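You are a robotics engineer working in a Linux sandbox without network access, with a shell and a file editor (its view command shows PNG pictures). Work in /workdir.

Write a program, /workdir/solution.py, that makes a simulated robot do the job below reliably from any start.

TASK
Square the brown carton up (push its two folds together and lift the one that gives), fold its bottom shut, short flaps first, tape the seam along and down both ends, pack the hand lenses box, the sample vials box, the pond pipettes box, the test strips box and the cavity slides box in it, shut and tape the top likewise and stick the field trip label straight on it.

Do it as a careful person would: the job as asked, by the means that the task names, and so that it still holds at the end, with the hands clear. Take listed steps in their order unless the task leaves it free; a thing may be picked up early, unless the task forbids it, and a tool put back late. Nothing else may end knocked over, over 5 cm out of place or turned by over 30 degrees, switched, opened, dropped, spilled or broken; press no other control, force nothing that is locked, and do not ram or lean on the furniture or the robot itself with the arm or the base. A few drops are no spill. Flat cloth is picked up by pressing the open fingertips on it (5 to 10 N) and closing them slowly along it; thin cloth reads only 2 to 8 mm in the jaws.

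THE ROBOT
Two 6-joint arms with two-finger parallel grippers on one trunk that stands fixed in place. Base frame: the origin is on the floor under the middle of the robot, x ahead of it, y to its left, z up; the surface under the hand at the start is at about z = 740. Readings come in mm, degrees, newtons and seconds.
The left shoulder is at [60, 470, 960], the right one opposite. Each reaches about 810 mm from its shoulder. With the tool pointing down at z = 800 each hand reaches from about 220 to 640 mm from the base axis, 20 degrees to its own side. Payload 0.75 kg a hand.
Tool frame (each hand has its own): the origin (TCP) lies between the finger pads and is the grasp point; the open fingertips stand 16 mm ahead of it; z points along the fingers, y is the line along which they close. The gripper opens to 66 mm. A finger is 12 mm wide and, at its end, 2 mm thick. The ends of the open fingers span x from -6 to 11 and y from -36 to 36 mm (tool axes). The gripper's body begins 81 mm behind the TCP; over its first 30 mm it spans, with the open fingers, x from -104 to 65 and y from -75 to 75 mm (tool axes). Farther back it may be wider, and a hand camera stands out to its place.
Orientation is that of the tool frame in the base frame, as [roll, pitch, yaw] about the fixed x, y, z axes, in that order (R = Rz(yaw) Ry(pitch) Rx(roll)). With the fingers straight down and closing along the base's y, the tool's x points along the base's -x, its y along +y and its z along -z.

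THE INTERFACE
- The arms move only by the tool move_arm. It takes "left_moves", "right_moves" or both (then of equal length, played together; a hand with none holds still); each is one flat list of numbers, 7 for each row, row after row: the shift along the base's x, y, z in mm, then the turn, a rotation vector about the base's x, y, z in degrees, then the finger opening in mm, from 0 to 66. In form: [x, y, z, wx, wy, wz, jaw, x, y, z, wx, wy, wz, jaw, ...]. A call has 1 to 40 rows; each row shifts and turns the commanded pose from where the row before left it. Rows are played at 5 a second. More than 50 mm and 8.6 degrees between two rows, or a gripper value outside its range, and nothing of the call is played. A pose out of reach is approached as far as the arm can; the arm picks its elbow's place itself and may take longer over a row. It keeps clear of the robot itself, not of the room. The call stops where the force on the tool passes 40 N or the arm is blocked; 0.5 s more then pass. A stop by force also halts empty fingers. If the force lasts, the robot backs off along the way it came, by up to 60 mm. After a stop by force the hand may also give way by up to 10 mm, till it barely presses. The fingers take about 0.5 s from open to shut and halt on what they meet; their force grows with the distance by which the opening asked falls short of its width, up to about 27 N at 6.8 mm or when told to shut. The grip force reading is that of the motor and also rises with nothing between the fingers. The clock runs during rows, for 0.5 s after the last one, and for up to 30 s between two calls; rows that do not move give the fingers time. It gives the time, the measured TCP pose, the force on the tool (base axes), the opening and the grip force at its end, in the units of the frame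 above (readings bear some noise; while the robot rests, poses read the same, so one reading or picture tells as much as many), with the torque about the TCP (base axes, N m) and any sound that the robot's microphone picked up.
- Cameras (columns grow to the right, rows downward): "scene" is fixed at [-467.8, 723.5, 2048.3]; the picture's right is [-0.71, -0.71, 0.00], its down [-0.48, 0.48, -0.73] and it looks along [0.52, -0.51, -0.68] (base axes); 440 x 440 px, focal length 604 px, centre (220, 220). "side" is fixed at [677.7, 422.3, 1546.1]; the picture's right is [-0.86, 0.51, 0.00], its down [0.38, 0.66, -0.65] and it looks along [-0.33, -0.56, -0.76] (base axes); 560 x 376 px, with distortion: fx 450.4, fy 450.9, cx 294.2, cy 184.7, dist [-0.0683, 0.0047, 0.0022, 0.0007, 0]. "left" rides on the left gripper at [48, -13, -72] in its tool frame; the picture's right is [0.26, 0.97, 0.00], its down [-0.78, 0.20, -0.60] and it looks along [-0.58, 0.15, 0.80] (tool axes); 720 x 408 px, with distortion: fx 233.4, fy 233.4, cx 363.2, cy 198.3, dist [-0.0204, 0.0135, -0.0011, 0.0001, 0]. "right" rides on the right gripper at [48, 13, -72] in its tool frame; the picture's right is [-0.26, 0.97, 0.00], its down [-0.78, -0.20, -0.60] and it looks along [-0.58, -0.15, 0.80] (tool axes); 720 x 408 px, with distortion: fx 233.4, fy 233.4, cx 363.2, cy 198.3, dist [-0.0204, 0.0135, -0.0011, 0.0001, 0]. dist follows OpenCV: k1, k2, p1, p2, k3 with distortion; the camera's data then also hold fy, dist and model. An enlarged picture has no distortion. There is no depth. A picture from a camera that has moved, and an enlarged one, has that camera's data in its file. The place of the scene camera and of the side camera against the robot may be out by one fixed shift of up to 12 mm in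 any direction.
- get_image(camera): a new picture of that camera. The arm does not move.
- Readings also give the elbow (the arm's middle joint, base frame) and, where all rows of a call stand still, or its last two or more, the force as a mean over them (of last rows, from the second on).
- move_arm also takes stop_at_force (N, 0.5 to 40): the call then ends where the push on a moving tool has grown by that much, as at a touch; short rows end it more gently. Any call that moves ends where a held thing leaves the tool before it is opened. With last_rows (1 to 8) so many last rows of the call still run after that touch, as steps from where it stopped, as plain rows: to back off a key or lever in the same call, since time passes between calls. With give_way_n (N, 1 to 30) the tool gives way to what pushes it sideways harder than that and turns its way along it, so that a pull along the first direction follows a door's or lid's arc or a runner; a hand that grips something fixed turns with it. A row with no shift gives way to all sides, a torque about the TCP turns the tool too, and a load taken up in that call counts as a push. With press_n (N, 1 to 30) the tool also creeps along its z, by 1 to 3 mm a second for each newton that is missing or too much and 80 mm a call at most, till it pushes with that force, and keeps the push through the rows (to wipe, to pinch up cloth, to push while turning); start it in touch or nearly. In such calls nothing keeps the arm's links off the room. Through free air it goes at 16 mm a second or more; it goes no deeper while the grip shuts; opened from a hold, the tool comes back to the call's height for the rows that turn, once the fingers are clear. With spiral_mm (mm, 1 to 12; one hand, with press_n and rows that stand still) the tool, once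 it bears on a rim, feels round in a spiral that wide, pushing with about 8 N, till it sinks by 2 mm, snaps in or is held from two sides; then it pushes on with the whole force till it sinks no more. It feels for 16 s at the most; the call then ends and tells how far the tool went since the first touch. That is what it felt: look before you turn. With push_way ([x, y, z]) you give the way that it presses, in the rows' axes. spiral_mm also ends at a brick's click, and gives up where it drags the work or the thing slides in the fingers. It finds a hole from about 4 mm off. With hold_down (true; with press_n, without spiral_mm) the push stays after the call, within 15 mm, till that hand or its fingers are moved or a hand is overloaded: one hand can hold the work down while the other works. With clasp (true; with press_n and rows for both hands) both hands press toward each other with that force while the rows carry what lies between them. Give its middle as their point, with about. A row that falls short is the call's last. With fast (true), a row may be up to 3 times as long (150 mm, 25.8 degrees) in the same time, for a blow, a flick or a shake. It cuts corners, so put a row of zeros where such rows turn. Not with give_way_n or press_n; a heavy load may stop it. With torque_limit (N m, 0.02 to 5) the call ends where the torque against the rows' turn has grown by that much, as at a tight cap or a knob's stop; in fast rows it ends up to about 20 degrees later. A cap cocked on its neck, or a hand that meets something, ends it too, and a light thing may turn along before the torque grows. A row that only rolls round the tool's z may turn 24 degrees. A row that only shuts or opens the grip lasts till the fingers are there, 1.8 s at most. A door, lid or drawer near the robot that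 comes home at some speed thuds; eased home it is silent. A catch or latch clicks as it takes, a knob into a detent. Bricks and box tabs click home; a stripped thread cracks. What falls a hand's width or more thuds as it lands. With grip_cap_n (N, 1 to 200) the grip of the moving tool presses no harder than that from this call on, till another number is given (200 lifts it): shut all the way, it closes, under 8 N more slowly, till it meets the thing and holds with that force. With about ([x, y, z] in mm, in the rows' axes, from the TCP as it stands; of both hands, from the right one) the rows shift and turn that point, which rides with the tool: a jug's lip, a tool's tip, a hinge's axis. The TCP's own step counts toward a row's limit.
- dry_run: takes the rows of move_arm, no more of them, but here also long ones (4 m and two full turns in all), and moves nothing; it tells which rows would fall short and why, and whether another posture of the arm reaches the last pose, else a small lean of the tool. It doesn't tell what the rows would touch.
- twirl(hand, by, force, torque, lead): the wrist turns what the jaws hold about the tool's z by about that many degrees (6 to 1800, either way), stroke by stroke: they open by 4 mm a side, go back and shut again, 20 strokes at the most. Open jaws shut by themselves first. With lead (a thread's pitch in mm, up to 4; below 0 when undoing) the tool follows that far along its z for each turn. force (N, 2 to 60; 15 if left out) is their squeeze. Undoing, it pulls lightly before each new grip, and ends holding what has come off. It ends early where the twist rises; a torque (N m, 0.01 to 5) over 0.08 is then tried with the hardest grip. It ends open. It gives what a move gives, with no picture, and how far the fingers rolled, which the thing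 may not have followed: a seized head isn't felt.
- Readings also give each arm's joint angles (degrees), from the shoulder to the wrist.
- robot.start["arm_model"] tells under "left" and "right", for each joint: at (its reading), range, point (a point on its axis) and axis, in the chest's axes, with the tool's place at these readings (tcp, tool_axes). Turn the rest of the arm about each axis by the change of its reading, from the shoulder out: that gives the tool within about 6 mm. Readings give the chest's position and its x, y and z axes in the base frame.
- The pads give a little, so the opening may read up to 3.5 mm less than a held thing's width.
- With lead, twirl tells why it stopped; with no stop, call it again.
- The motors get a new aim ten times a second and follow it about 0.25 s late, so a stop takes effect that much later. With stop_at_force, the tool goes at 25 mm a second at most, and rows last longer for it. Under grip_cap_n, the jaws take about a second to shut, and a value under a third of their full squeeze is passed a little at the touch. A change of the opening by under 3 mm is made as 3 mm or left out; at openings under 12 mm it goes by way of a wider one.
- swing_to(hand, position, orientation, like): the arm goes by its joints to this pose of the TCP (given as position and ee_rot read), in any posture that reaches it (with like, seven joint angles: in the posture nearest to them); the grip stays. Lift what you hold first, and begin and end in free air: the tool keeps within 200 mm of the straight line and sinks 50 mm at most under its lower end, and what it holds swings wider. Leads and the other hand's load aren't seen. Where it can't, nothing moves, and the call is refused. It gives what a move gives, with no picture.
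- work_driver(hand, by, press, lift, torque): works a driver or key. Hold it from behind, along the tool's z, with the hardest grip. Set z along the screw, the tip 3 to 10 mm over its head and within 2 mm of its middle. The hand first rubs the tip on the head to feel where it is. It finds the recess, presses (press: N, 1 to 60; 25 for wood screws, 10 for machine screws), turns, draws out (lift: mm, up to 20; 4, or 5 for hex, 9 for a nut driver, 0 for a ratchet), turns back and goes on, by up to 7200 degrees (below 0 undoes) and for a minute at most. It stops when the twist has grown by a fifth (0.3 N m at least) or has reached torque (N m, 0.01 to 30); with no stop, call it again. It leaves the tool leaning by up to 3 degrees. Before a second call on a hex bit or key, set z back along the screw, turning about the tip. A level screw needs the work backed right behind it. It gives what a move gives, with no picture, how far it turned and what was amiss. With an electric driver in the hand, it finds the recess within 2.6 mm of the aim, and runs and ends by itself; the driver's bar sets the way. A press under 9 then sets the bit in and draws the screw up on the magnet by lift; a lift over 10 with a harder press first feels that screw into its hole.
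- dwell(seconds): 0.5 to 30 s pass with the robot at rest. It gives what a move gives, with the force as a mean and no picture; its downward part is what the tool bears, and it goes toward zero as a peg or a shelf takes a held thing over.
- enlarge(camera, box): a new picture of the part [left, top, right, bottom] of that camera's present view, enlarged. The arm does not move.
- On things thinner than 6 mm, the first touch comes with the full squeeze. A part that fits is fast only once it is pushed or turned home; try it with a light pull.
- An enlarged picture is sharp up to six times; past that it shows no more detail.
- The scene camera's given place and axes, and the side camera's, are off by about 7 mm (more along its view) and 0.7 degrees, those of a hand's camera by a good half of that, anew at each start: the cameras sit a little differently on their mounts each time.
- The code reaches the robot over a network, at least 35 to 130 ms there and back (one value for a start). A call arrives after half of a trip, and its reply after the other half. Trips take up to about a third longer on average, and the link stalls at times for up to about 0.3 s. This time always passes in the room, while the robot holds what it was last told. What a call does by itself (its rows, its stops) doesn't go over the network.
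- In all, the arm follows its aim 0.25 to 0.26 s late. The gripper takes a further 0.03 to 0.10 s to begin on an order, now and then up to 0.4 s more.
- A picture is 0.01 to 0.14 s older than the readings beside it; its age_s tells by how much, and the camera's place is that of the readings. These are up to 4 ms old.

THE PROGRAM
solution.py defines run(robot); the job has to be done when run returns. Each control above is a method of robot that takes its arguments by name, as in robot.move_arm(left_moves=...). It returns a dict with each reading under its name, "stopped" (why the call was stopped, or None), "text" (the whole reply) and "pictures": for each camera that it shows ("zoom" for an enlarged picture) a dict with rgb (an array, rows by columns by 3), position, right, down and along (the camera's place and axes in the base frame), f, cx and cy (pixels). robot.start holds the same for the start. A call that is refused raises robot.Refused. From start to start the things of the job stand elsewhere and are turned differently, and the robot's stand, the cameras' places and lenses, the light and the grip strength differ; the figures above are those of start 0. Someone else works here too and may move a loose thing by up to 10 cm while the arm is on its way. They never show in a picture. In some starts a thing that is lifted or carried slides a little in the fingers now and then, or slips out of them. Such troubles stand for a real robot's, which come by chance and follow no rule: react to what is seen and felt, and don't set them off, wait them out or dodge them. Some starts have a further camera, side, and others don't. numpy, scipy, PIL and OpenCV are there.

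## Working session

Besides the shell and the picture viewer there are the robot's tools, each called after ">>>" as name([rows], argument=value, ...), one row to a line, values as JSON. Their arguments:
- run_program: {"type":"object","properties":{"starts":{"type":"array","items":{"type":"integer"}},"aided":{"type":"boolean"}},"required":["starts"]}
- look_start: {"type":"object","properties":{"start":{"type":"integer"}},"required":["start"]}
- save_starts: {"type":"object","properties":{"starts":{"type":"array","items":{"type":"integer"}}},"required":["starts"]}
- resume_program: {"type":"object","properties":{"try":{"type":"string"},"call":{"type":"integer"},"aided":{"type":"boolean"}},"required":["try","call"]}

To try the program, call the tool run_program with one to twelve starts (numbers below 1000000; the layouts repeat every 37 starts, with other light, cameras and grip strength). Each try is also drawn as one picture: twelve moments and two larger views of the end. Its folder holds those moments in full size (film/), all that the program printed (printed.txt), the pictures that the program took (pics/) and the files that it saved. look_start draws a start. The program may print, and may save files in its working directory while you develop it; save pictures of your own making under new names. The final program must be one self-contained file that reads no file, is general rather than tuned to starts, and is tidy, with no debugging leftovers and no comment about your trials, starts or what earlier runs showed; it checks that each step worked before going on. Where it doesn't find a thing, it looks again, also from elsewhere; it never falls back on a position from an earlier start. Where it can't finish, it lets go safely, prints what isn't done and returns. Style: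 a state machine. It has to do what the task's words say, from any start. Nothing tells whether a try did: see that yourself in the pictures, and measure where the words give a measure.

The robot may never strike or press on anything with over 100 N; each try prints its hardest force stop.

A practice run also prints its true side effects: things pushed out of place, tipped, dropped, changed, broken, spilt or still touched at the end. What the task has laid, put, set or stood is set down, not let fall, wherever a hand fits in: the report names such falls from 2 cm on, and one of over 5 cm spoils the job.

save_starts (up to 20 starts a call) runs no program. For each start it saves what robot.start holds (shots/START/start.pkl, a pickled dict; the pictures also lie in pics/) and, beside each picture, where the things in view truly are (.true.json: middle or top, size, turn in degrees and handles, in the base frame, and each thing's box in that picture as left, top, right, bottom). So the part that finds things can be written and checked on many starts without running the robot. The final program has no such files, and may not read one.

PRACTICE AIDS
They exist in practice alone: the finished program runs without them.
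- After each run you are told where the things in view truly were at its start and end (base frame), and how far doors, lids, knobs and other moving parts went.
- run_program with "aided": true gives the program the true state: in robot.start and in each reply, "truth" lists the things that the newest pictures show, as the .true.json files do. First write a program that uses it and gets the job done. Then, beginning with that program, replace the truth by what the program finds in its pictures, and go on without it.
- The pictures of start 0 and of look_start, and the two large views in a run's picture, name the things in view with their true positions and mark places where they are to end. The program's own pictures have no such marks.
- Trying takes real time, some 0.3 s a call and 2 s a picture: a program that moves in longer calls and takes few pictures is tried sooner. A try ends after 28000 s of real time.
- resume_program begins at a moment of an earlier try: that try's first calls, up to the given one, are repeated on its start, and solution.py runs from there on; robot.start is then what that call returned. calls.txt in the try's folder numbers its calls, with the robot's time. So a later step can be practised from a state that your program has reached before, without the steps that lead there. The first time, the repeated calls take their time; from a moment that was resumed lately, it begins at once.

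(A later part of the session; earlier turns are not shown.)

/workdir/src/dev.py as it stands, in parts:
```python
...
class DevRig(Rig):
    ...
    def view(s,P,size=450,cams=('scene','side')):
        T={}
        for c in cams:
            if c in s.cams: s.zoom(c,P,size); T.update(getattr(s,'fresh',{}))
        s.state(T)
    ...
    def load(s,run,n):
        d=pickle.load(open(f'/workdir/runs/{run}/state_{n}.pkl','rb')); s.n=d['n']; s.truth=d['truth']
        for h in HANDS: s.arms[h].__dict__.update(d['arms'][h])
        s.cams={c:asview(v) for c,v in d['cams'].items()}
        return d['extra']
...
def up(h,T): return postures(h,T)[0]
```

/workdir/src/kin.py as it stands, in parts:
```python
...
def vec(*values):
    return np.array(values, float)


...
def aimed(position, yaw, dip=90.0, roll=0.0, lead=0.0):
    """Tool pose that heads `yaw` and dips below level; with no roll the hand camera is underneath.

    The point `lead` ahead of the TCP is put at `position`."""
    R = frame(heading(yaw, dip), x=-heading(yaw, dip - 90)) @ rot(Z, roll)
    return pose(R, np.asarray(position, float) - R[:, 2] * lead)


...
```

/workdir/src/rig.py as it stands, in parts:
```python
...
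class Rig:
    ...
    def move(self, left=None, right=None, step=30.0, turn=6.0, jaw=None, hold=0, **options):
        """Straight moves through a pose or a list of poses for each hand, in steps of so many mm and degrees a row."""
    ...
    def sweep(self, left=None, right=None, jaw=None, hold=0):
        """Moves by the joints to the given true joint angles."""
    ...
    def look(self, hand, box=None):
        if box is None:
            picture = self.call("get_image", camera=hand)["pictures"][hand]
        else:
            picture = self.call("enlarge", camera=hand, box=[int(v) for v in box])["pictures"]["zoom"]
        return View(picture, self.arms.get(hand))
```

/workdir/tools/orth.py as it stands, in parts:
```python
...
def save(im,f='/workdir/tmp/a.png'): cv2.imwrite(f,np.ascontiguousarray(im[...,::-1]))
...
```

View /workdir/tmp/a.png

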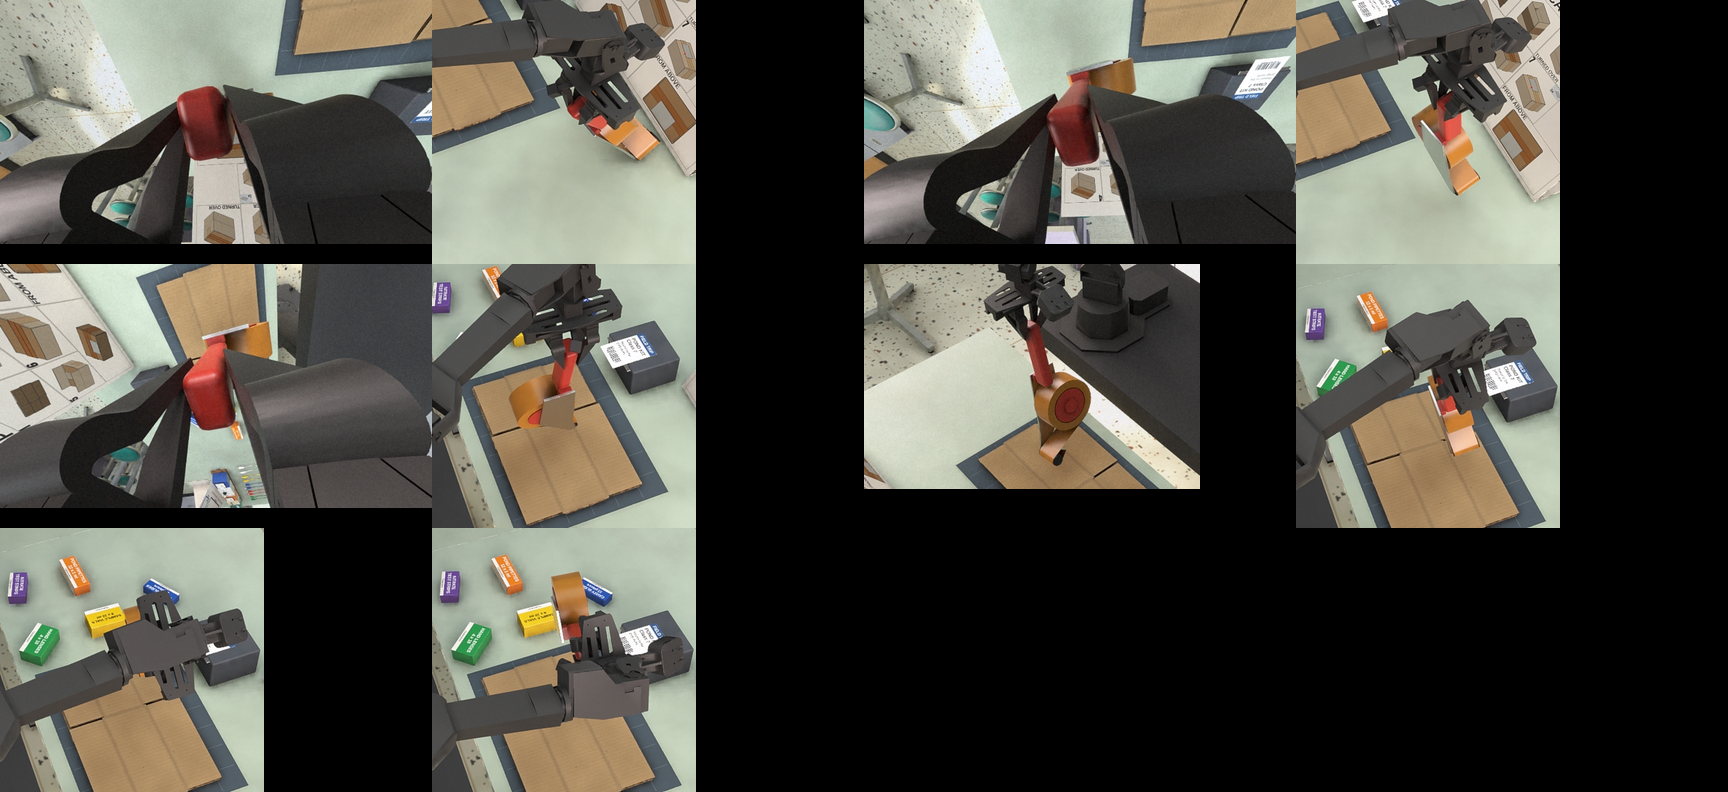

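```bash
cd /workdir && ls . src exp tools runs | head -120
```

```text
.:
exp
pics
runs
shots
solution.py
src
start0
tmp
tools

exp:
cal.py
e1.py
e2.py
e3.py
e4.py
e5.py
e6.py
e7.py
e8.py
survey.py

runs:
003_start1
004_start7
005_start0
006_start2
007_start24
008_start24
008_start8
009_start8
010_start8
011_start8
012_start8
013_start8

src:
dev.py
dev_motion.py
head.py
kin.py
rig.py
view.py

tools:
calba.py
caldirect.py
calfit.py
calmodel.py
last.sh
lay.py
lib.py
mk.sh
mont.py
orth.py
summ.py
```

```bash
cd /workdir && cat src/head.py src/kin.py src/rig.py
```

```text
import itertools

import cv2
import numpy as np
from scipy.spatial.transform import Rotation

X, Y, Z = np.eye(3)
SIDE = {"left": -1.0, "right": 1.0}
SHOULDER = {"left": np.array([60.0, 470.0, 960.0]), "right": np.array([60.0, -470.0, 960.0])}
UPPER_ARM, FOREARM, HAND = np.array([59.55, 0.0, 300.0]), 300.0, 199.8
JOINT_LOW = np.array([-175.0, -104.0, 2.0, -175.0, -105.0, -175.0])
JOINT_HIGH = np.array([175.0, 70.0, 178.0, 175.0, 126.0, 175.0])


def vec(*values):
    return np.array(values, float)


def unit(v):
    return np.asarray(v, float) / np.linalg.norm(v)


def rot(axis, degrees):
    return Rotation.from_rotvec(unit(axis) * np.radians(degrees)).as_matrix()


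def rotvec(matrix):
    return np.degrees(Rotation.from_matrix(matrix).as_rotvec())


def from_rotvec(degrees):
    return Rotation.from_rotvec(np.radians(degrees)).as_matrix()


def pose(matrix=None, position=(0, 0, 0)):
    T = np.eye(4)
    if matrix is not None:
        T[:3, :3] = matrix
    T[:3, 3] = position
    return T


def apply(T, points):
    return np.asarray(points, float) @ T[:3, :3].T + T[:3, 3]


def inverse(T):
    return pose(T[:3, :3].T, -T[:3, :3].T @ T[:3, 3])


def frame(z, x=None, y=None):
    """Axes with the given z and with x (or y) as near as can be to the given one."""
    z = unit(z)
    if x is None:
        x = np.cross(y, z)
    x = unit(x - z * np.dot(x, z))
    return np.column_stack([x, np.cross(z, x), z])


def heading(yaw, dip=0.0):
    a, d = np.radians(yaw), np.radians(dip)
    return vec(np.cos(a) * np.cos(d), np.sin(a) * np.cos(d), -np.sin(d))


def wrap(degrees, period=360.0):
    return (degrees + period / 2) % period - period / 2


def forward(hand, q):
    """Tool pose, elbow and wrist for six joint angles."""
    s = SIDE[hand]
    R = rot(Z, s * q[0]) @ rot(Y, q[1])
    elbow = SHOULDER[hand] + R @ UPPER_ARM
    R = R @ rot(Y, q[2])
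    wrist = elbow + R[:, 2] * FOREARM
    R = R @ rot(Z, s * q[3]) @ rot(Y, q[4]) @ rot(Z, s * q[5])
    return pose(R, wrist + R[:, 2] * HAND), elbow, wrist


def postures(hand, T):
    """The joint angles, elbow up, that give this tool pose, whatever the joints' ranges."""
    s = SIDE[hand]
    w = T[:3, 3] - T[:3, 2] * HAND - SHOULDER[hand]
    upper, span = np.linalg.norm(UPPER_ARM), np.linalg.norm(w)
    c = (span ** 2 - upper ** 2 - FOREARM ** 2) / (2 * upper * FOREARM)
    if abs(c) >= 1:
        return []
    bend = np.arccos(c)
    offset = np.arctan2(UPPER_ARM[0], UPPER_ARM[2])
    lean = np.arctan2(np.hypot(w[0], w[1]), w[2]) - np.arctan2(FOREARM * np.sin(bend), upper + FOREARM * c)
    q0, q1, q2 = np.degrees([np.arctan2(w[1], w[0]), lean - offset, bend + offset])
    M = (rot(Z, q0) @ rot(Y, q1 + q2)).T @ T[:3, :3]
    found = []
    for k in (1, -1):
        q4 = np.degrees(np.arctan2(k * np.hypot(M[0, 2], M[1, 2]), M[2, 2]))
        q3 = np.degrees(np.arctan2(k * M[1, 2], k * M[0, 2]))
        q5 = np.degrees(np.arctan2(k * M[2, 1], -k * M[2, 0]))
        found.append(vec(s * q0, q1, q2, s * q3, q4, s * q5))
    return found


def joint_margin(q):
    return min(np.min(q - JOINT_LOW), np.min(JOINT_HIGH - q), q[2] - 22.0)


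def nearest_posture(hand, T, like):
    """The joint angles for T that go on from the angles `like`, or None if T is too far."""
    found = [like + wrap(q - like) for q in postures(hand, T)]
    return min(found, key=lambda q: np.abs(q - like).sum()) if found else None


def blend(A, B, t):
    turn = from_rotvec(rotvec(B[:3, :3] @ A[:3, :3].T) * t)
    return pose(turn @ A[:3, :3], A[:3, 3] * (1 - t) + B[:3, 3] * t)


def gap(A, B):
    """Distance (mm) and angle (degrees) between two poses."""
    return np.linalg.norm(B[:3, 3] - A[:3, 3]), np.linalg.norm(rotvec(B[:3, :3] @ A[:3, :3].T))


def shifted(T, by):
    return pose(T[:3, :3], T[:3, 3] + by)


def aimed(position, yaw, dip=90.0, roll=0.0, lead=0.0):
    """Tool pose that heads `yaw` and dips below level; with no roll the hand camera is underneath.

    The point `lead` ahead of the TCP is put at `position`."""
    R = frame(heading(yaw, dip), x=-heading(yaw, dip - 90)) @ rot(Z, roll)
    return pose(R, np.asarray(position, float) - R[:, 2] * lead)


def sag(hand, q):
    """How far each joint hangs below its command under the arm's own weight (degrees)."""
    T, elbow, wrist = forward(hand, q)
    s, top = SIDE[hand], SHOULDER[hand]
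    across, forearm = rot(Z, s * q[0])[:, 1], unit(wrist - elbow)
    masses = [(0.8, top + 0.7 * (elbow - top)), (0.73, elbow + 187 * forearm), (0.67, wrist + 82 * T[:3, 2])]

    def torque(axis, point, first):
        return sum(axis @ np.cross(at - point, -0.00981 * mass * Z) for mass, at in masses[first:])

    pitch = rot(forearm, s * q[3]) @ across
    return vec(0, 0.13 * torque(across, top, 0), 0.14 * torque(across, elbow, 1),
               0.7 * torque(s * forearm, wrist, 2), 0.2 * torque(pitch, wrist, 2), 0)


HANDS = ("left", "right")
OPEN, SHUT = 66.0, 0.0
TIP = 16.0
TABLE = 740.0
FRICTION = vec(0.14, 0.75, 0.35, 0.22, 0.2, 0.17)


class Trouble(Exception):
    """A step has not worked."""


class Arm:
    """One arm: what its motors read, and where it truly is once its offsets are known."""

    def __init__(self, hand, reply):
        self.hand = hand
        self.offsets = np.zeros(6)
        self.mount = np.eye(4)
        self.jaw = OPEN
        self.update(reply)
        self.restart()

    def update(self, reply):
        turn = Rotation.from_euler("xyz", reply[self.hand + "_ee_rot"], degrees=True).as_matrix()
        self.read = pose(turn, reply[self.hand + "_position"])
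        rough = np.delete(np.array(reply[self.hand + "_joint angles"], float), 2)
        fine = nearest_posture(self.hand, self.read, rough)
        self.read_joints = fine if fine is not None and np.abs(fine - rough).max() < 0.3 else rough
        self.force = np.array(reply[self.hand + "_force"], float)
        self.width = reply[self.hand + "_grip_width"]
        self.squeeze = reply[self.hand + "_gripper_force"]

    def restart(self):
        """Takes the place where the arm stands as its command."""
        self.lead = np.zeros(6)
        self.aim = self.read_joints.copy()
        self.sent = self.aim - sag(self.hand, self.aim)

    @property
    def joints(self):
        return self.read_joints + self.offsets

    @property
    def pose(self):
        return forward(self.hand, self.joints)[0]

    @property
    def goal_joints(self):
        return self.aim + self.offsets

    @property
    def goal(self):
        return forward(self.hand, self.goal_joints)[0]


class Rig:
    """The robot, moved in true poses."""

    def __init__(self, robot):
        self.robot = robot
        self.arms = {hand: Arm(hand, robot.start) for hand in HANDS}
        self.left, self.right = self.arms["left"], self.arms["right"]

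    def call(self, name, **arguments):
        reply = getattr(self.robot, name)(**arguments)
        if "left_position" in reply:
            for arm in self.arms.values():
                arm.update(reply)
        return reply

    def play(self, tracks, jaws=None, **options):
        """Plays lists of joint angles, as the motors count them. Tells why it stopped, if it did."""
        jaws = jaws or {}
        count = max(len(track) for track in tracks.values())
        for first in range(0, count, 40):
            moves = {}
            for hand, track in tracks.items():
                arm, rows = self.arms[hand], []
                for k in range(first, min(first + 40, count)):
                    A, B = forward(hand, arm.sent)[0], forward(hand, track[k])[0]
                    if hand in jaws:
                        arm.jaw = jaws[hand][k]
                    rows += [*(B[:3, 3] - A[:3, 3]), *rotvec(B[:3, :3] @ A[:3, :3].T), arm.jaw]
                    arm.sent = track[k]
                moves[hand + "_moves"] = [float(value) for value in rows]
            reply = self.call("move_arm", **moves, **options)
            if reply["stopped"]:
                for hand in tracks:
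                    self.arms[hand].restart()
                return reply["stopped"]
        return None

    def drive(self, tracks, hold=0, jaws=None, **options):
        """Plays lists of true joint angles, each joint commanded ahead by what its friction costs."""
        sent = {}
        for hand, track in tracks.items():
            arm, rows = self.arms[hand], []
            last = arm.goal_joints
            for q in track + [track[-1]] * hold:
                arm.lead = np.clip(arm.lead + 2 * (q - last), -FRICTION, FRICTION)
                arm.aim, last = q - arm.offsets, q
                rows.append(arm.aim - sag(hand, q) + arm.lead)
            sent[hand] = rows
        jaws = {hand: list(j) + [j[-1]] * hold for hand, j in (jaws or {}).items()}
        return self.play(sent, jaws, **options)

    def move(self, left=None, right=None, step=30.0, turn=6.0, jaw=None, hold=0, **options):
        """Straight moves through a pose or a list of poses for each hand, in steps of so many mm and degrees a row."""
        paths = {hand: [p] if isinstance(p, np.ndarray) else list(p)
                 for hand, p in zip(HANDS, (left, right)) if p is not None}
        for hand, opening in (jaw or {}).items():
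            self.arms[hand].jaw = float(opening)
            paths.setdefault(hand, [self.arms[hand].goal])
        tracks = {hand: [self.arms[hand].goal_joints] for hand in paths}
        at = {hand: self.arms[hand].goal for hand in paths}
        for leg in range(max(len(path) for path in paths.values())):
            to = {hand: path[min(leg, len(path) - 1)] for hand, path in paths.items()}
            gaps = np.array([gap(at[hand], to[hand]) for hand in paths]) / (step, turn)
            count = max(1, int(np.ceil(gaps.max() - 1e-6)))
            for hand, track in tracks.items():
                for k in range(1, count + 1):
                    q = nearest_posture(hand, blend(at[hand], to[hand], k / count), track[-1])
                    if q is None or np.any(q < JOINT_LOW - 3) or np.any(q > JOINT_HIGH + 3):
                        raise Trouble(f"the {hand} arm cannot reach {to[hand][:3, 3].round()}")
                    track.append(q)
            at = to
        return self.drive({hand: track[1:] for hand, track in tracks.items()}, hold, **options)

    def sweep(self, left=None, right=None, jaw=None, hold=0):
        """Moves by the joints to the given true joint angles."""
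        ends = {hand: q for hand, q in zip(HANDS, (left, right)) if q is not None}
        for hand, opening in (jaw or {}).items():
            self.arms[hand].jaw = float(opening)
        starts = {hand: self.arms[hand].goal_joints for hand in ends}
        fastest = 0.0
        for hand, q in ends.items():
            poses = [forward(hand, p)[0] for p in np.linspace(starts[hand], q, 13)]
            gaps = np.array([gap(a, b) for a, b in zip(poses, poses[1:])]) / (38.0, 6.5)
            fastest = max(fastest, 12 * gaps.max(), np.abs(q - starts[hand]).max() / 9.0)
        count = max(1, int(np.ceil(fastest)))
        return self.drive({hand: list(np.linspace(starts[hand], q, count + 1)[1:]) for hand, q in ends.items()}, hold)

    def settle(self, *hands, tries=2, within=1.0):
        """Works off what the hands still lack of their goals."""
        for _ in range(tries):
            tracks = {}
            for hand in hands:
                arm = self.arms[hand]
                if gap(arm.pose, arm.goal)[0] > within:
                    lack = np.clip(arm.goal_joints - arm.joints, -1.5, 1.5)
                    arm.lead = arm.lead + lack
                    tracks[hand] = [arm.sent + lack]
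            if not tracks:
                return
            self.play(tracks)

    def grip(self, hand, opening, rows=3, **options):
        arm = self.arms[hand]
        arm.jaw = float(opening)
        self.play({hand: [arm.sent] * rows}, **options)
        return arm.width

    def look(self, hand, box=None):
        if box is None:
            picture = self.call("get_image", camera=hand)["pictures"][hand]
        else:
            picture = self.call("enlarge", camera=hand, box=[int(v) for v in box])["pictures"]["zoom"]
        return View(picture, self.arms.get(hand))
```

```bash
cd /workdir && cat src/view.py src/dev.py exp/survey.py exp/e8.py tools/mk.sh tools/last.sh
```

```text
class View:
    """A picture and the place of its camera."""

    def __init__(self, picture, arm=None):
        self.rgb = np.ascontiguousarray(picture["rgb"])
        self.height, self.width = self.rgb.shape[:2]
        self.f, self.centre = float(picture["f"]), vec(picture["cx"], picture["cy"])
        self.dist = np.array(picture.get("dist", np.zeros(5)), float)
        axes = np.column_stack([picture["right"], picture["down"], picture["along"]])
        self.place = pose(Rotation.from_matrix(axes).as_matrix(), picture["position"])
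        self.hand = arm.hand if arm else None
        if arm:
            self.read_joints, self.jaw = arm.read_joints.copy(), arm.width
            self.on_tool = inverse(arm.read) @ self.place
            self.correct(arm.offsets, arm.mount)

    def correct(self, offsets, mount):
        self.tool = forward(self.hand, self.read_joints + offsets)[0]
        self.place = self.tool @ self.on_tool @ mount

    @property
    def eye(self):
        return self.place[:3, 3]

    def project(self, points):
        """Pixels of these points; those behind the camera land far outside the picture."""
        c = (np.asarray(points, float) - self.eye) @ self.place[:3, :3]
        n = c[..., :2] / np.maximum(c[..., 2:], 1.0)
        u, v = n[..., 0], n[..., 1]
        r = np.minimum(u * u + v * v, 6.0)
        k1, k2, p1, p2 = self.dist[:4]
        g = 1 + k1 * r + k2 * r * r
        n = np.stack([u * g + 2 * p1 * u * v + p2 * (r + 2 * u * u), v * g + p1 * (r + 2 * v * v) + 2 * p2 * u * v], -1)
        return np.where(c[..., 2:] > 1.0, n * self.f + self.centre - PIXEL_MIDDLE, -1e4)

    def local_rays(self, pixels):
        n = (np.asarray(pixels, float).reshape(-1, 2) + PIXEL_MIDDLE - self.centre) / self.f
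        n = cv2.undistortPoints(n[:, None], np.eye(3), self.dist)[:, 0]
        rays = np.column_stack([n, np.ones(len(n))])
        return rays / np.linalg.norm(rays, axis=1, keepdims=True)

    def rays(self, pixels):
        return self.local_rays(pixels) @ self.place[:3, :3].T

    def at_height(self, pixels, z):
        rays = self.rays(pixels)
        return self.eye + rays * ((z - self.eye[2]) / rays[:, 2])[:, None]

    def sees(self, pixels, border=1):
        u, v = pixels[..., 0], pixels[..., 1]
        return (u >= border) & (v >= border) & (u <= self.width - 1 - border) & (v <= self.height - 1 - border)


PIXEL_MIDDLE = 0.5


def sample(image, pixels):
    """Bilinear values of an image at an array of pixels."""
    flat = np.asarray(pixels, np.float32).reshape(-1, 2)
    padded = np.zeros((-(-len(flat) // 1024) * 1024 or 1024, 2), np.float32)
    padded[:len(flat)] = flat
    grid = padded.reshape(-1, 1024, 2)
    values = cv2.remap(image, grid[..., 0], grid[..., 1], cv2.INTER_LINEAR, borderMode=cv2.BORDER_REPLICATE)
    return values.reshape(-1, *image.shape[2:])[:len(flat)].reshape(*np.shape(pixels)[:-1], *image.shape[2:])


def match_views(views):
    """Rays of the same spots in pairs of hand pictures: the two views' numbers and the two rays."""
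    sift = cv2.SIFT_create(1500, contrastThreshold=0.015)
    spots = []
    for view in views:
        own = [v.rgb.mean(2) for v in views if v.hand == view.hand]
        fingers = (np.percentile(own, 85, axis=0) < 125).astype(np.uint8)
        free = 255 * (1 - cv2.dilate(fingers, np.ones((15, 15), np.uint8)))
        points, looks = sift.detectAndCompute(cv2.cvtColor(view.rgb, cv2.COLOR_RGB2GRAY), free)
        if len(points) < 12:
            spots.append(None)
            continue
        spots.append((view.local_rays([p.pt for p in points]), np.sqrt(looks / looks.sum(1, keepdims=True))))
    pairs = []
    for i, j in itertools.combinations(range(len(views)), 2):
        if spots[i] is None or spots[j] is None:
            continue
        likeness = spots[i][1] @ spots[j][1].T
        rows, best = np.arange(len(likeness)), likeness.argmax(1)
        second, first = np.partition(likeness, -2, axis=1)[:, -2:].T
        keep = (1 - first < 0.64 * (1 - second)) & (likeness.argmax(0)[best] == rows)
        a, b = spots[i][0][keep], spots[j][0][best[keep]]
        across = np.cross(a @ views[i].place[:3, :3].T, b @ views[j].place[:3, :3].T)
        keep = np.abs(across @ unit(views[i].eye - views[j].eye)) < 0.2
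        a, b = a[keep], b[keep]
        if len(a) < 12:
            continue
        _, keep = cv2.findEssentialMat(a[:, :2] / a[:, 2:], b[:, :2] / b[:, 2:], np.eye(3), cv2.RANSAC, 0.999, 1 / 233)
        if keep is not None and keep.sum() >= 12:
            keep = np.flatnonzero(keep)[:120]
            pairs.append((np.full(len(keep), i), np.full(len(keep), j), a[keep], b[keep]))
    if not pairs:
        raise Trouble("the hand cameras show nothing to calibrate on")
    return [np.concatenate(part) for part in zip(*pairs)]


def calibrate(rig, views):
    """Finds each arm's joint offsets and camera mount, as those that make its pictures agree."""
    first, second, rays_a, rays_b = match_views(views)
    spread = np.tile([2, 0.6, 0.6, 3, 3, 3, 0.3, 0.3, 0.3, 3, 3, 3], 2)

    def adopt(p):
        for arm, values in zip(rig.arms.values(), p.reshape(2, 12)):
            arm.offsets, arm.mount = values[:6].copy(), pose(from_rotvec(values[6:9]), values[9:])
        for view in views:
            view.correct(rig.arms[view.hand].offsets, rig.arms[view.hand].mount)

    def misses(p):
        adopt(p)
        places = np.array([view.place for view in views])
        a = np.einsum("nij,nj->ni", places[first, :3, :3], rays_a)
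        b = np.einsum("nij,nj->ni", places[second, :3, :3], rays_b)
        base = places[first, :3, 3] - places[second, :3, 3]
        ca, cb = np.cross(base, a), np.cross(base, b)
        return views[0].f * (ca * b).sum(1) / np.sqrt((ca * ca).sum(1) + (cb * cb).sum(1))

    p = np.zeros(24)
    for scale in (20, 10, 10, 5, 3, 2, 1, 1, 0.6, 0.6, 0.5):
        r = misses(p)
        weight = (1 + (r / scale) ** 2) ** -0.75 / max(scale, 1.5)
        J = np.column_stack([(misses(p + d) - r) / 1e-3 * weight for d in np.eye(24) * 1e-3])
        p -= np.linalg.solve(J.T @ J + np.diag(spread ** -2.0), J.T @ (r * weight) + p / spread ** 2)
    return np.abs(misses(p))


import os,pickle,time,json,sys
np.set_printoptions(precision=1,suppress=True,linewidth=220)
LOG=open('log.txt','w',buffering=1)
def log(*a): print(*a,file=LOG)
def things(r):
    t=r['truth']
    if isinstance(t,dict): t=t['things']
    return {x['name'].replace('brown carton ',''):x for x in t}
class DevRig(Rig):
    quiet=False
    def __init__(s,robot):
        super().__init__(robot); s.n=0; s.truth=things(robot.start) if robot.start.get('truth') else {}
        s.cams={c:View(p) for c,p in robot.start.get('pictures',{}).items() if c in('scene','side')}; s.jlog=[]
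    def call(s,name,**k):
        s.n+=1; r=super().call(name,**k); s.reply=r
        if r.get('truth'): s.truth.update(things(r)); s.fresh=things(r)
        if name in('move_arm','swing_to'):
            hs=[h for h in HANDS if h+'_moves' in k or k.get('hand')==h]
            extra=[f'{a}={v}' for a,v in r.items() if not a.startswith(('left_','right_','chest','text','time_s','pictures','stopped','truth')) and 'joints allow' not in a]
            for h in hs: s.jlog.append((h,s.arms[h].sent.copy(),s.arms[h].read_joints.copy(),s.arms[h].lead.copy()))
            if not s.quiet or r['stopped'] or extra: log(s.n,'t%.0f'%r['time_s'],*[f"{h[0]} p{a.pose[:3,3]} e{a.pose[:3,3]-a.goal[:3,3]} F{a.force.round()} w{a.width}" for h in hs for a in [s.arms[h]]],r['stopped'] or '',*extra)
        return r
    def look(s,hand,box=None):
        v=super().look(hand,box); v.n=s.n; v.truth=dict(getattr(s,'fresh',{})); v.cam=hand
        d=dict(v.__dict__); pickle.dump(d,open(f'pics/v{s.n:04d}.pkl','wb')); return v
    def zoom(s,cam,P,size):
        c=s.cams[cam]; u,v=c.project(P); h=size/2*c.f/np.linalg.norm(np.array(P)-c.eye)
        return s.look(cam,[max(0,u-h),max(0,v-h),min(c.width,u+h),min(c.height,v+h)])
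    def view(s,P,size=450,cams=('scene','side')):
        T={}
        for c in cams:
            if c in s.cams: s.zoom(c,P,size); T.update(getattr(s,'fresh',{}))
        s.state(T)
    def state(s,t):
        ab=lambda k:''.join(w[0].upper() if w!='bottom' else 'b' for w in k.split()[:2]).replace('T','t').replace('W','w')
        log('   TRUTH',{k:(t[k]['centre'],t[k].get('yaw'),t[k].get('tilt')) for k in ('brown carton','red tape gun') if k in t},' '.join(f"{ab(k)}={v['now']:.0f}" for k,v in sorted(t.items()) if 'now' in v))
    def save(s,**extra):
        pickle.dump(dict(arms={h:dict(a.__dict__) for h,a in s.arms.items()},n=s.n,cams={c:dict(v.__dict__) for c,v in s.cams.items()},truth=s.truth,extra=extra),open(f'state_{s.n}.pkl','wb')); log('SAVED',s.n)
    def load(s,run,n):
        d=pickle.load(open(f'/workdir/runs/{run}/state_{n}.pkl','rb')); s.n=d['n']; s.truth=d['truth']
        for h in HANDS: s.arms[h].__dict__.update(d['arms'][h])
        s.cams={c:asview(v) for c,v in d['cams'].items()}
        return d['extra']
def asview(d):
    v=View.__new__(View); v.__dict__.update(d); return v
def up(h,T): return postures(h,T)[0]
SURVEY={'right':[[-18,-9,112,-1,82,-8],[1,2,95,-4,85,-59],[35,-1,111,-37,36,-90],[50,10,95,-45,80,-45],[44,-21,140,-5,26,8],[37,-15,110,-2,81,27],[47,26,63,3,100,18],[47,29,64,0,87,107],[33,14,97,37,71,70],[10,7,101,50,81,85]],
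'left':[[61,41,41,0,86,1],[47,35,52,4,96,57],[50,-2,98,-3,80,41],[70,5,105,-45,70,-8],[54,6,102,-19,44,-85],[19,2,96,-9,79,-110],[29,3,90,-3,91,-31],[21,10,98,51,100,2],[41,10,99,23,67,-32],[35,28,64,30,100,-11]]}
def survey(g):
    views=[]
    for k in range(10):
        g.sweep(**{h:vec(*SURVEY[h][k]) for h in HANDS},hold=1)
        views+=[g.look(h) for h in HANDS]
    t=time.time(); r=calibrate(g,views); log('cal',len(r),np.median(r),(r<1).mean(),time.time()-t,*[np.r_[a.offsets,rotvec(a.mount[:3,:3]),a.mount[:3,3]].round(2).tolist() for a in g.arms.values()])
    return views
def run(robot):
    g=DevRig(robot); g.load('011_start8',31)
    G=pose(rot(Z,10),(439,-519,740))
    H=aimed((-115,-18,29),0)   # tool in gun frame
    g.move(right=shifted(G@H,(0,0,70)),jaw={'right':45}); g.move(right=G@H,step=15)
    g.grip('right',0)
    piv=vec(154,-18,0); d=H[:3,3]-piv
    def at(a): return G@pose(H[:3,:3],piv+rot(Y,a)@d)
    g.move(right=[at(a) for a in range(10,61,10)],step=15,hold=1); g.look('right'); g.view(g.right.pose[:3,3]-(0,0,100),450,('scene',))
    g.move(right=shifted(g.right.goal,(0,0,100)),step=10,hold=5); g.look('right'); g.view(g.right.pose[:3,3]-(0,0,100),450,('scene',))
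    g.sweep(right=up('right',aimed((380,-300,1100),90)),hold=5); g.look('right'); g.view(g.right.pose[:3,3]-(0,0,120),450)
    g.save()
    for a in (20,40,60):
        g.move(right=pose(rot(X,a)@aimed((0,0,0),0)[:3,:3],(380,-300,1100)),hold=3); g.view(g.right.pose[:3,3]-(0,-50,100),450,('scene',))
        log(g.right.pose[:3,2],g.truth['red tape gun'])
#!/bin/bash
# build dev solution.py from lib + experiment
cd /workdir; cat src/head.py src/kin.py src/rig.py src/view.py src/dev.py "$@" > solution.py; python3 -c "import ast;ast.parse(open('solution.py').read())"
#!/bin/bash
# show log + montage of latest run: last.sh cols scale [pattern]
cd /workdir; d=$(ls -d runs/* | sort -V | tail -1); echo $d; cat $d/log.txt | cut -c1-330; grep -A12 Traceback $d/printed.txt | tail -8
python3 tools/mont.py tmp/a.png ${1:-4} ${2:-0.7} $(ls $d/pics/*.png | grep -v '/000_' | grep -E "${3:-.}")
```

View /workdir/start0/pics/000_scene.png

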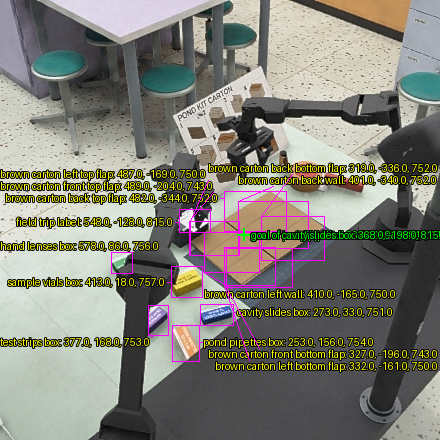

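View /workdir/start0/pics/000_side.png

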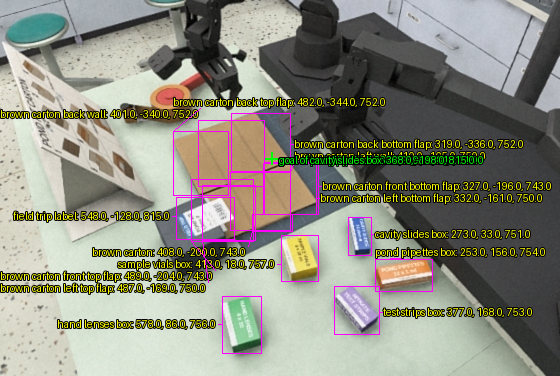

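```bash
cd /workdir && cat shots/8/pics/*scene*.true.json 2>/dev/null | head -150; ls shots/8 shots/8/pics; cat runs/013_start8/printed.txt | head -50
```

```text
{"time_s": 0.0, "things": [{"name": "brown carton", "centre": [390.0, -133.0, 743.0], "size": [210.0, 91.0, 4.0], "yaw": -90.0, "tilt": 0, "foot_top_z": [741.0, 745.0]}, {"name": "hand lenses box", "centre": [283.0, 62.0, 756.0], "size": [86.0, 52.0, 32.0], "yaw": -134.0, "tilt": 0, "foot_top_z": [740.0, 772.0]}, {"name": "brown carton inside", "top": [350.0, -133.0, 815.0], "size": [198.0, 128.0], "yaw": -90.0}, {"name": "sample vials box", "centre": [438.0, 75.0, 757.0], "size": [80.0, 54.0, 34.0], "yaw": 179.0, "tilt": 0, "foot_top_z": [740.0, 774.0], "box": [191, 178, 217, 201]}, {"name": "pond pipettes box", "centre": [421.0, 240.0, 754.0], "size": [104.0, 38.0, 28.0], "yaw": -88.0, "tilt": 0, "foot_top_z": [740.0, 768.0], "box": [169, 142, 187, 171]}, {"name": "test strips box", "centre": [286.0, 250.0, 753.0], "size": [78.0, 40.0, 26.0], "yaw": -109.0, "tilt": 0, "foot_top_z": [740.0, 766.0], "box": [133, 154, 147, 176]}, {"name": "cavity slides box", "centre": [590.0, 115.0, 751.0], "size": [82.0, 32.0, 22.0], "yaw": 120.0, "tilt": 0, "foot_top_z": [740.0, 762.0], "box": [248, 170, 256, 179]}, {"name": "field trip label", "centre": [598.0, -108.0, 815.0], "size": [64.0, 100.0, 0.0], "yaw": -90.0, "tilt": 0, "foot_top_z": [814.0, 816.0], "box": [255, 191, 296, 216]}, {"name": "brown carton back wall", "centre": [390.0, -273.0, 752.0], "moves": "turns", "axis": [-1.0, 0.0, 0.0], "pivot": [390.0, -378.0, 750.0], "now": 178.0, "shut_open": [90.0, 0.0], "box": [200, 248, 262, 322]}, {"name": "brown carton back top flap", "centre": [471.0, -273.0, 752.0], "handles": [[499.0, -273.0, 752.0]], "moves": "turns",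 "axis": [0.0, 1.0, 0.0], "pivot": [436.0, -273.0, 752.0], "now": 0.0, "shut_open": [90.0, 0.0], "box": [232, 242, 286, 309]}, {"name": "brown carton front top flap", "centre": [471.0, -133.0, 743.0], "handles": [[499.0, -133.0, 743.0]], "moves": "turns", "axis": [0.0, -1.0, 0.0], "pivot": [436.0, -133.0, 743.0], "now": 0.0, "shut_open": [90.0, 0.0], "box": [231, 212, 253, 249]}, {"name": "brown carton left wall", "centre": [390.0, -98.0, 750.0], "moves": "turns", "axis": [-1.0, 0.0, 0.0], "pivot": [390.0, -168.0, 750.0], "now": 2.0, "shut_open": [90.0, 0.0], "box": [186, 215, 230, 258]}, {"name": "brown carton back bottom flap", "centre": [309.0, -273.0, 752.0], "handles": [[281.0, -307.0, 752.0]], "moves": "turns", "axis": [0.0, -1.0, 0.0], "pivot": [344.0, -273.0, 752.0], "now": 0.0, "shut_open": [90.0, 0.0], "box": [177, 259, 228, 330]}, {"name": "brown carton left top flap", "centre": [467.0, -98.0, 750.0], "handles": [[495.0, -98.0, 750.0]], "moves": "turns", "axis": [0.0, 1.0, -0.03], "pivot": [432.0, -98.0, 750.0], "now": 0.0, "shut_open": [90.0, 0.0], "box": [213, 211, 252, 248]}, {"name": "brown carton front bottom flap", "centre": [309.0, -133.0, 743.0], "handles": [[281.0, -99.0, 743.0]], "moves": "turns", "axis": [0.0, 1.0, 0.0], "pivot": [344.0, -133.0, 743.0], "now": 0.0, "shut_open": [90.0, 0.0], "box": [166, 241, 200, 288]}, {"name": "brown carton left bottom flap", "centre": [313.0, -98.0, 750.0], "handles": [[285.0, -120.0, 750.0]], "moves": "turns", "axis": [0.0, -1.0, 0.03], "pivot": [348.0, -98.0, 750.0], "now": 0.0, "shut_open": [90.0, 0.0], "box": [167, 223, 201, 265]}]}shots/8:
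pics
start.pkl

shots/8/pics:
000_left.json
000_left.png
000_left.true.json
000_right.json
000_right.png
000_right.true.json
000_scene.json
000_scene.png
000_scene.true.json
000_side.json
000_side.png
000_side.true.json
```

```bash
cd /workdir && cat > exp/e9.py <<'EOF'
def run(robot):
    g=DevRig(robot); g.load('011_start8',31)
    C=vec(390,-133,740)
    P=lambda u,v,w: C+vec(v,-u,w)
    L=lambda u,w,dip=45: aimed(P(u,-30,w),-90,dip,lead=16)
    R=lambda u,w,dip=75: aimed(P(u,-10,w),90,dip,lead=16)
    g.sweep(left=up('left',L(-122,120)),right=up('right',R(262,120)),jaw={'left':40,'right':40})
    g.move(left=L(-118,7),right=R(262,4),step=15,hold=1)
    g.look('left'); g.look('right'); g.view(P(70,0,40),520)
    g.move(left=L(-110,7),right=R(246,4),step=4,hold=1)
    g.view(P(70,0,40),520,('side',))
    def at(a):
        below=min(25,1+a*0.8); 
        return R(105+142*np.cos(np.radians(a))+2-0.27*below,4+142*np.sin(np.radians(a))-below+1)
    g.move(right=[at(a) for a in range(3,16,3)],step=8,hold=1); g.view(P(70,0,40),520,('side',))
    g.move(right=[at(a) for a in range(20,46,5)],step=15,hold=1); g.view(P(70,0,40),520,('side',))
    g.save()
    g.move(right=[at(a) for a in range(50,71,5)],step=15,hold=1); g.view(P(70,0,40),520)
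EOF
tools/mk.sh exp/e9.py
```

```text
(no output)
```

>>> resume_program(try="011_start8", call=31, aided=true)

```text
start 8: the program ran to its end; ended at 61 s after 15 calls; force stops 0; side effects: none; picture: runs/014_start8/film.png
truly, at the start (base frame, mm): brown carton middle [390.0, -133.0, 743.0], turned -90.0 degrees; hand lenses box middle [283.0, 62.0, 756.0], turned -134.0 degrees; brown carton inside top [350.0, -133.0, 815.0], turned -90.0 degrees; sample vials box middle [438.0, 75.0, 757.0], turned 179.0 degrees; pond pipettes box middle [421.0, 240.0, 754.0], turned -88.0 degrees; test strips box middle [286.0, 250.0, 753.0], turned -109.0 degrees; cavity slides box middle [590.0, 115.0, 751.0], turned 120.0 degrees; field trip label middle [598.0, -108.0, 815.0], turned -90.0 degrees; brown carton back wall middle [390.0, -273.0, 752.0], turned to 178.0 degrees (shut 90.0, open 0.0); brown carton back top flap middle [471.0, -273.0, 752.0], turned to 0.0 degrees (shut 90.0, open 0.0); brown carton front top flap middle [471.0, -133.0, 743.0], turned to 0.0 degrees (shut 90.0, open 0.0); brown carton left wall middle [390.0, -98.0, 750.0], turned to 2.0 degrees (shut 90.0, open 0.0); brown carton back bottom flap middle [309.0, -273.0, 752.0], turned to 0.0 degrees (shut 90.0, open 0.0); brown carton left top flap middle [467.0, -98.0, 750.0], turned to 0.0 degrees (shut 90.0, open 0.0); brown carton front bottom flap middle [309.0, -133.0, 743.0], turned to 0.0 degrees (shut 90.0, open 0.0); brown carton left bottom flap middle [313.0, -98.0, 750.0], turned to 0.0 degrees (shut 90.0, open 0.0)
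truly, at the end (base frame, mm): brown carton middle [390.0, -132.0, 743.0], turned -90.0 degrees; hand lenses box middle [283.0, 62.0, 756.0], turned -134.0 degrees; brown carton inside top [350.0, -132.0, 815.0], turned -90.0 degrees; sample vials box middle [438.0, 75.0, 757.0], turned 179.0 degrees; pond pipettes box middle [421.0, 240.0, 754.0], turned -88.0 degrees; test strips box middle [286.0, 250.0, 753.0], turned -109.0 degrees; cavity slides box middle [590.0, 115.0, 751.0], turned 120.0 degrees; field trip label middle [598.0, -108.0, 815.0], turned -90.0 degrees; brown carton left wall middle [390.0, -97.0, 750.0], turned to 2.0 degrees (shut 90.0, open 0.0); brown carton left bottom flap middle [313.0, -97.0, 750.0], turned to 0.0 degrees (shut 90.0, open 0.0); brown carton back wall middle [390.0, -272.0, 752.0], turned to 178.0 degrees (shut 90.0, open 0.0); brown carton left top flap middle [468.0, -97.0, 750.0], turned to 0.0 degrees (shut 90.0, open 0.0); brown carton front bottom flap middle [309.0, -132.0, 743.0], turned to 0.0 degrees (shut 90.0, open 0.0); brown carton back bottom flap middle [309.0, -272.0, 752.0], turned to 0.0 degrees (shut 90.0, open 0.0); brown carton back top flap middle [471.0, -272.0, 752.0], turned to 0.0 degrees (shut 90.0, open 0.0); brown carton front top flap middle [471.0, -133.0, 743.0], turned to 0.0 degrees (shut 90.0, open 0.0)
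truly, parts that move: brown carton back wall turns from 90 (shut) to 0 (open) degrees: 178 at the start, 178 to 178 on the way, 178 at the end; brown carton back top flap turns from 90 (shut) to 0 (open) degrees: 0 at the start, 0 to 0 on the way, 0 at the end; brown carton front top flap turns from 90 (shut) to 0 (open) degrees: 0 at the start, 0 to 0 on the way, 0 at the end; brown carton left wall turns from 90 (shut) to 0 (open) degrees: 2 at the start, 2 to 2 on the way, 2 at the end; brown carton back bottom flap turns from 90 (shut) to 0 (open) degrees: 0 at the start, 0 to 0 on the way, 0 at the end; brown carton left top flap turns from 90 (shut) to 0 (open) degrees: 0 at the start, 0 to 0 on the way, 0 at the end; brown carton front bottom flap turns from 90 (shut) to 0 (open) degrees: 0 at the start, 0 to 0 on the way, 0 at the end; brown carton left bottom flap turns from 90 (shut) to 0 (open) degrees: 0 at the start, 0 to 0 on the way, 0 at the end
```

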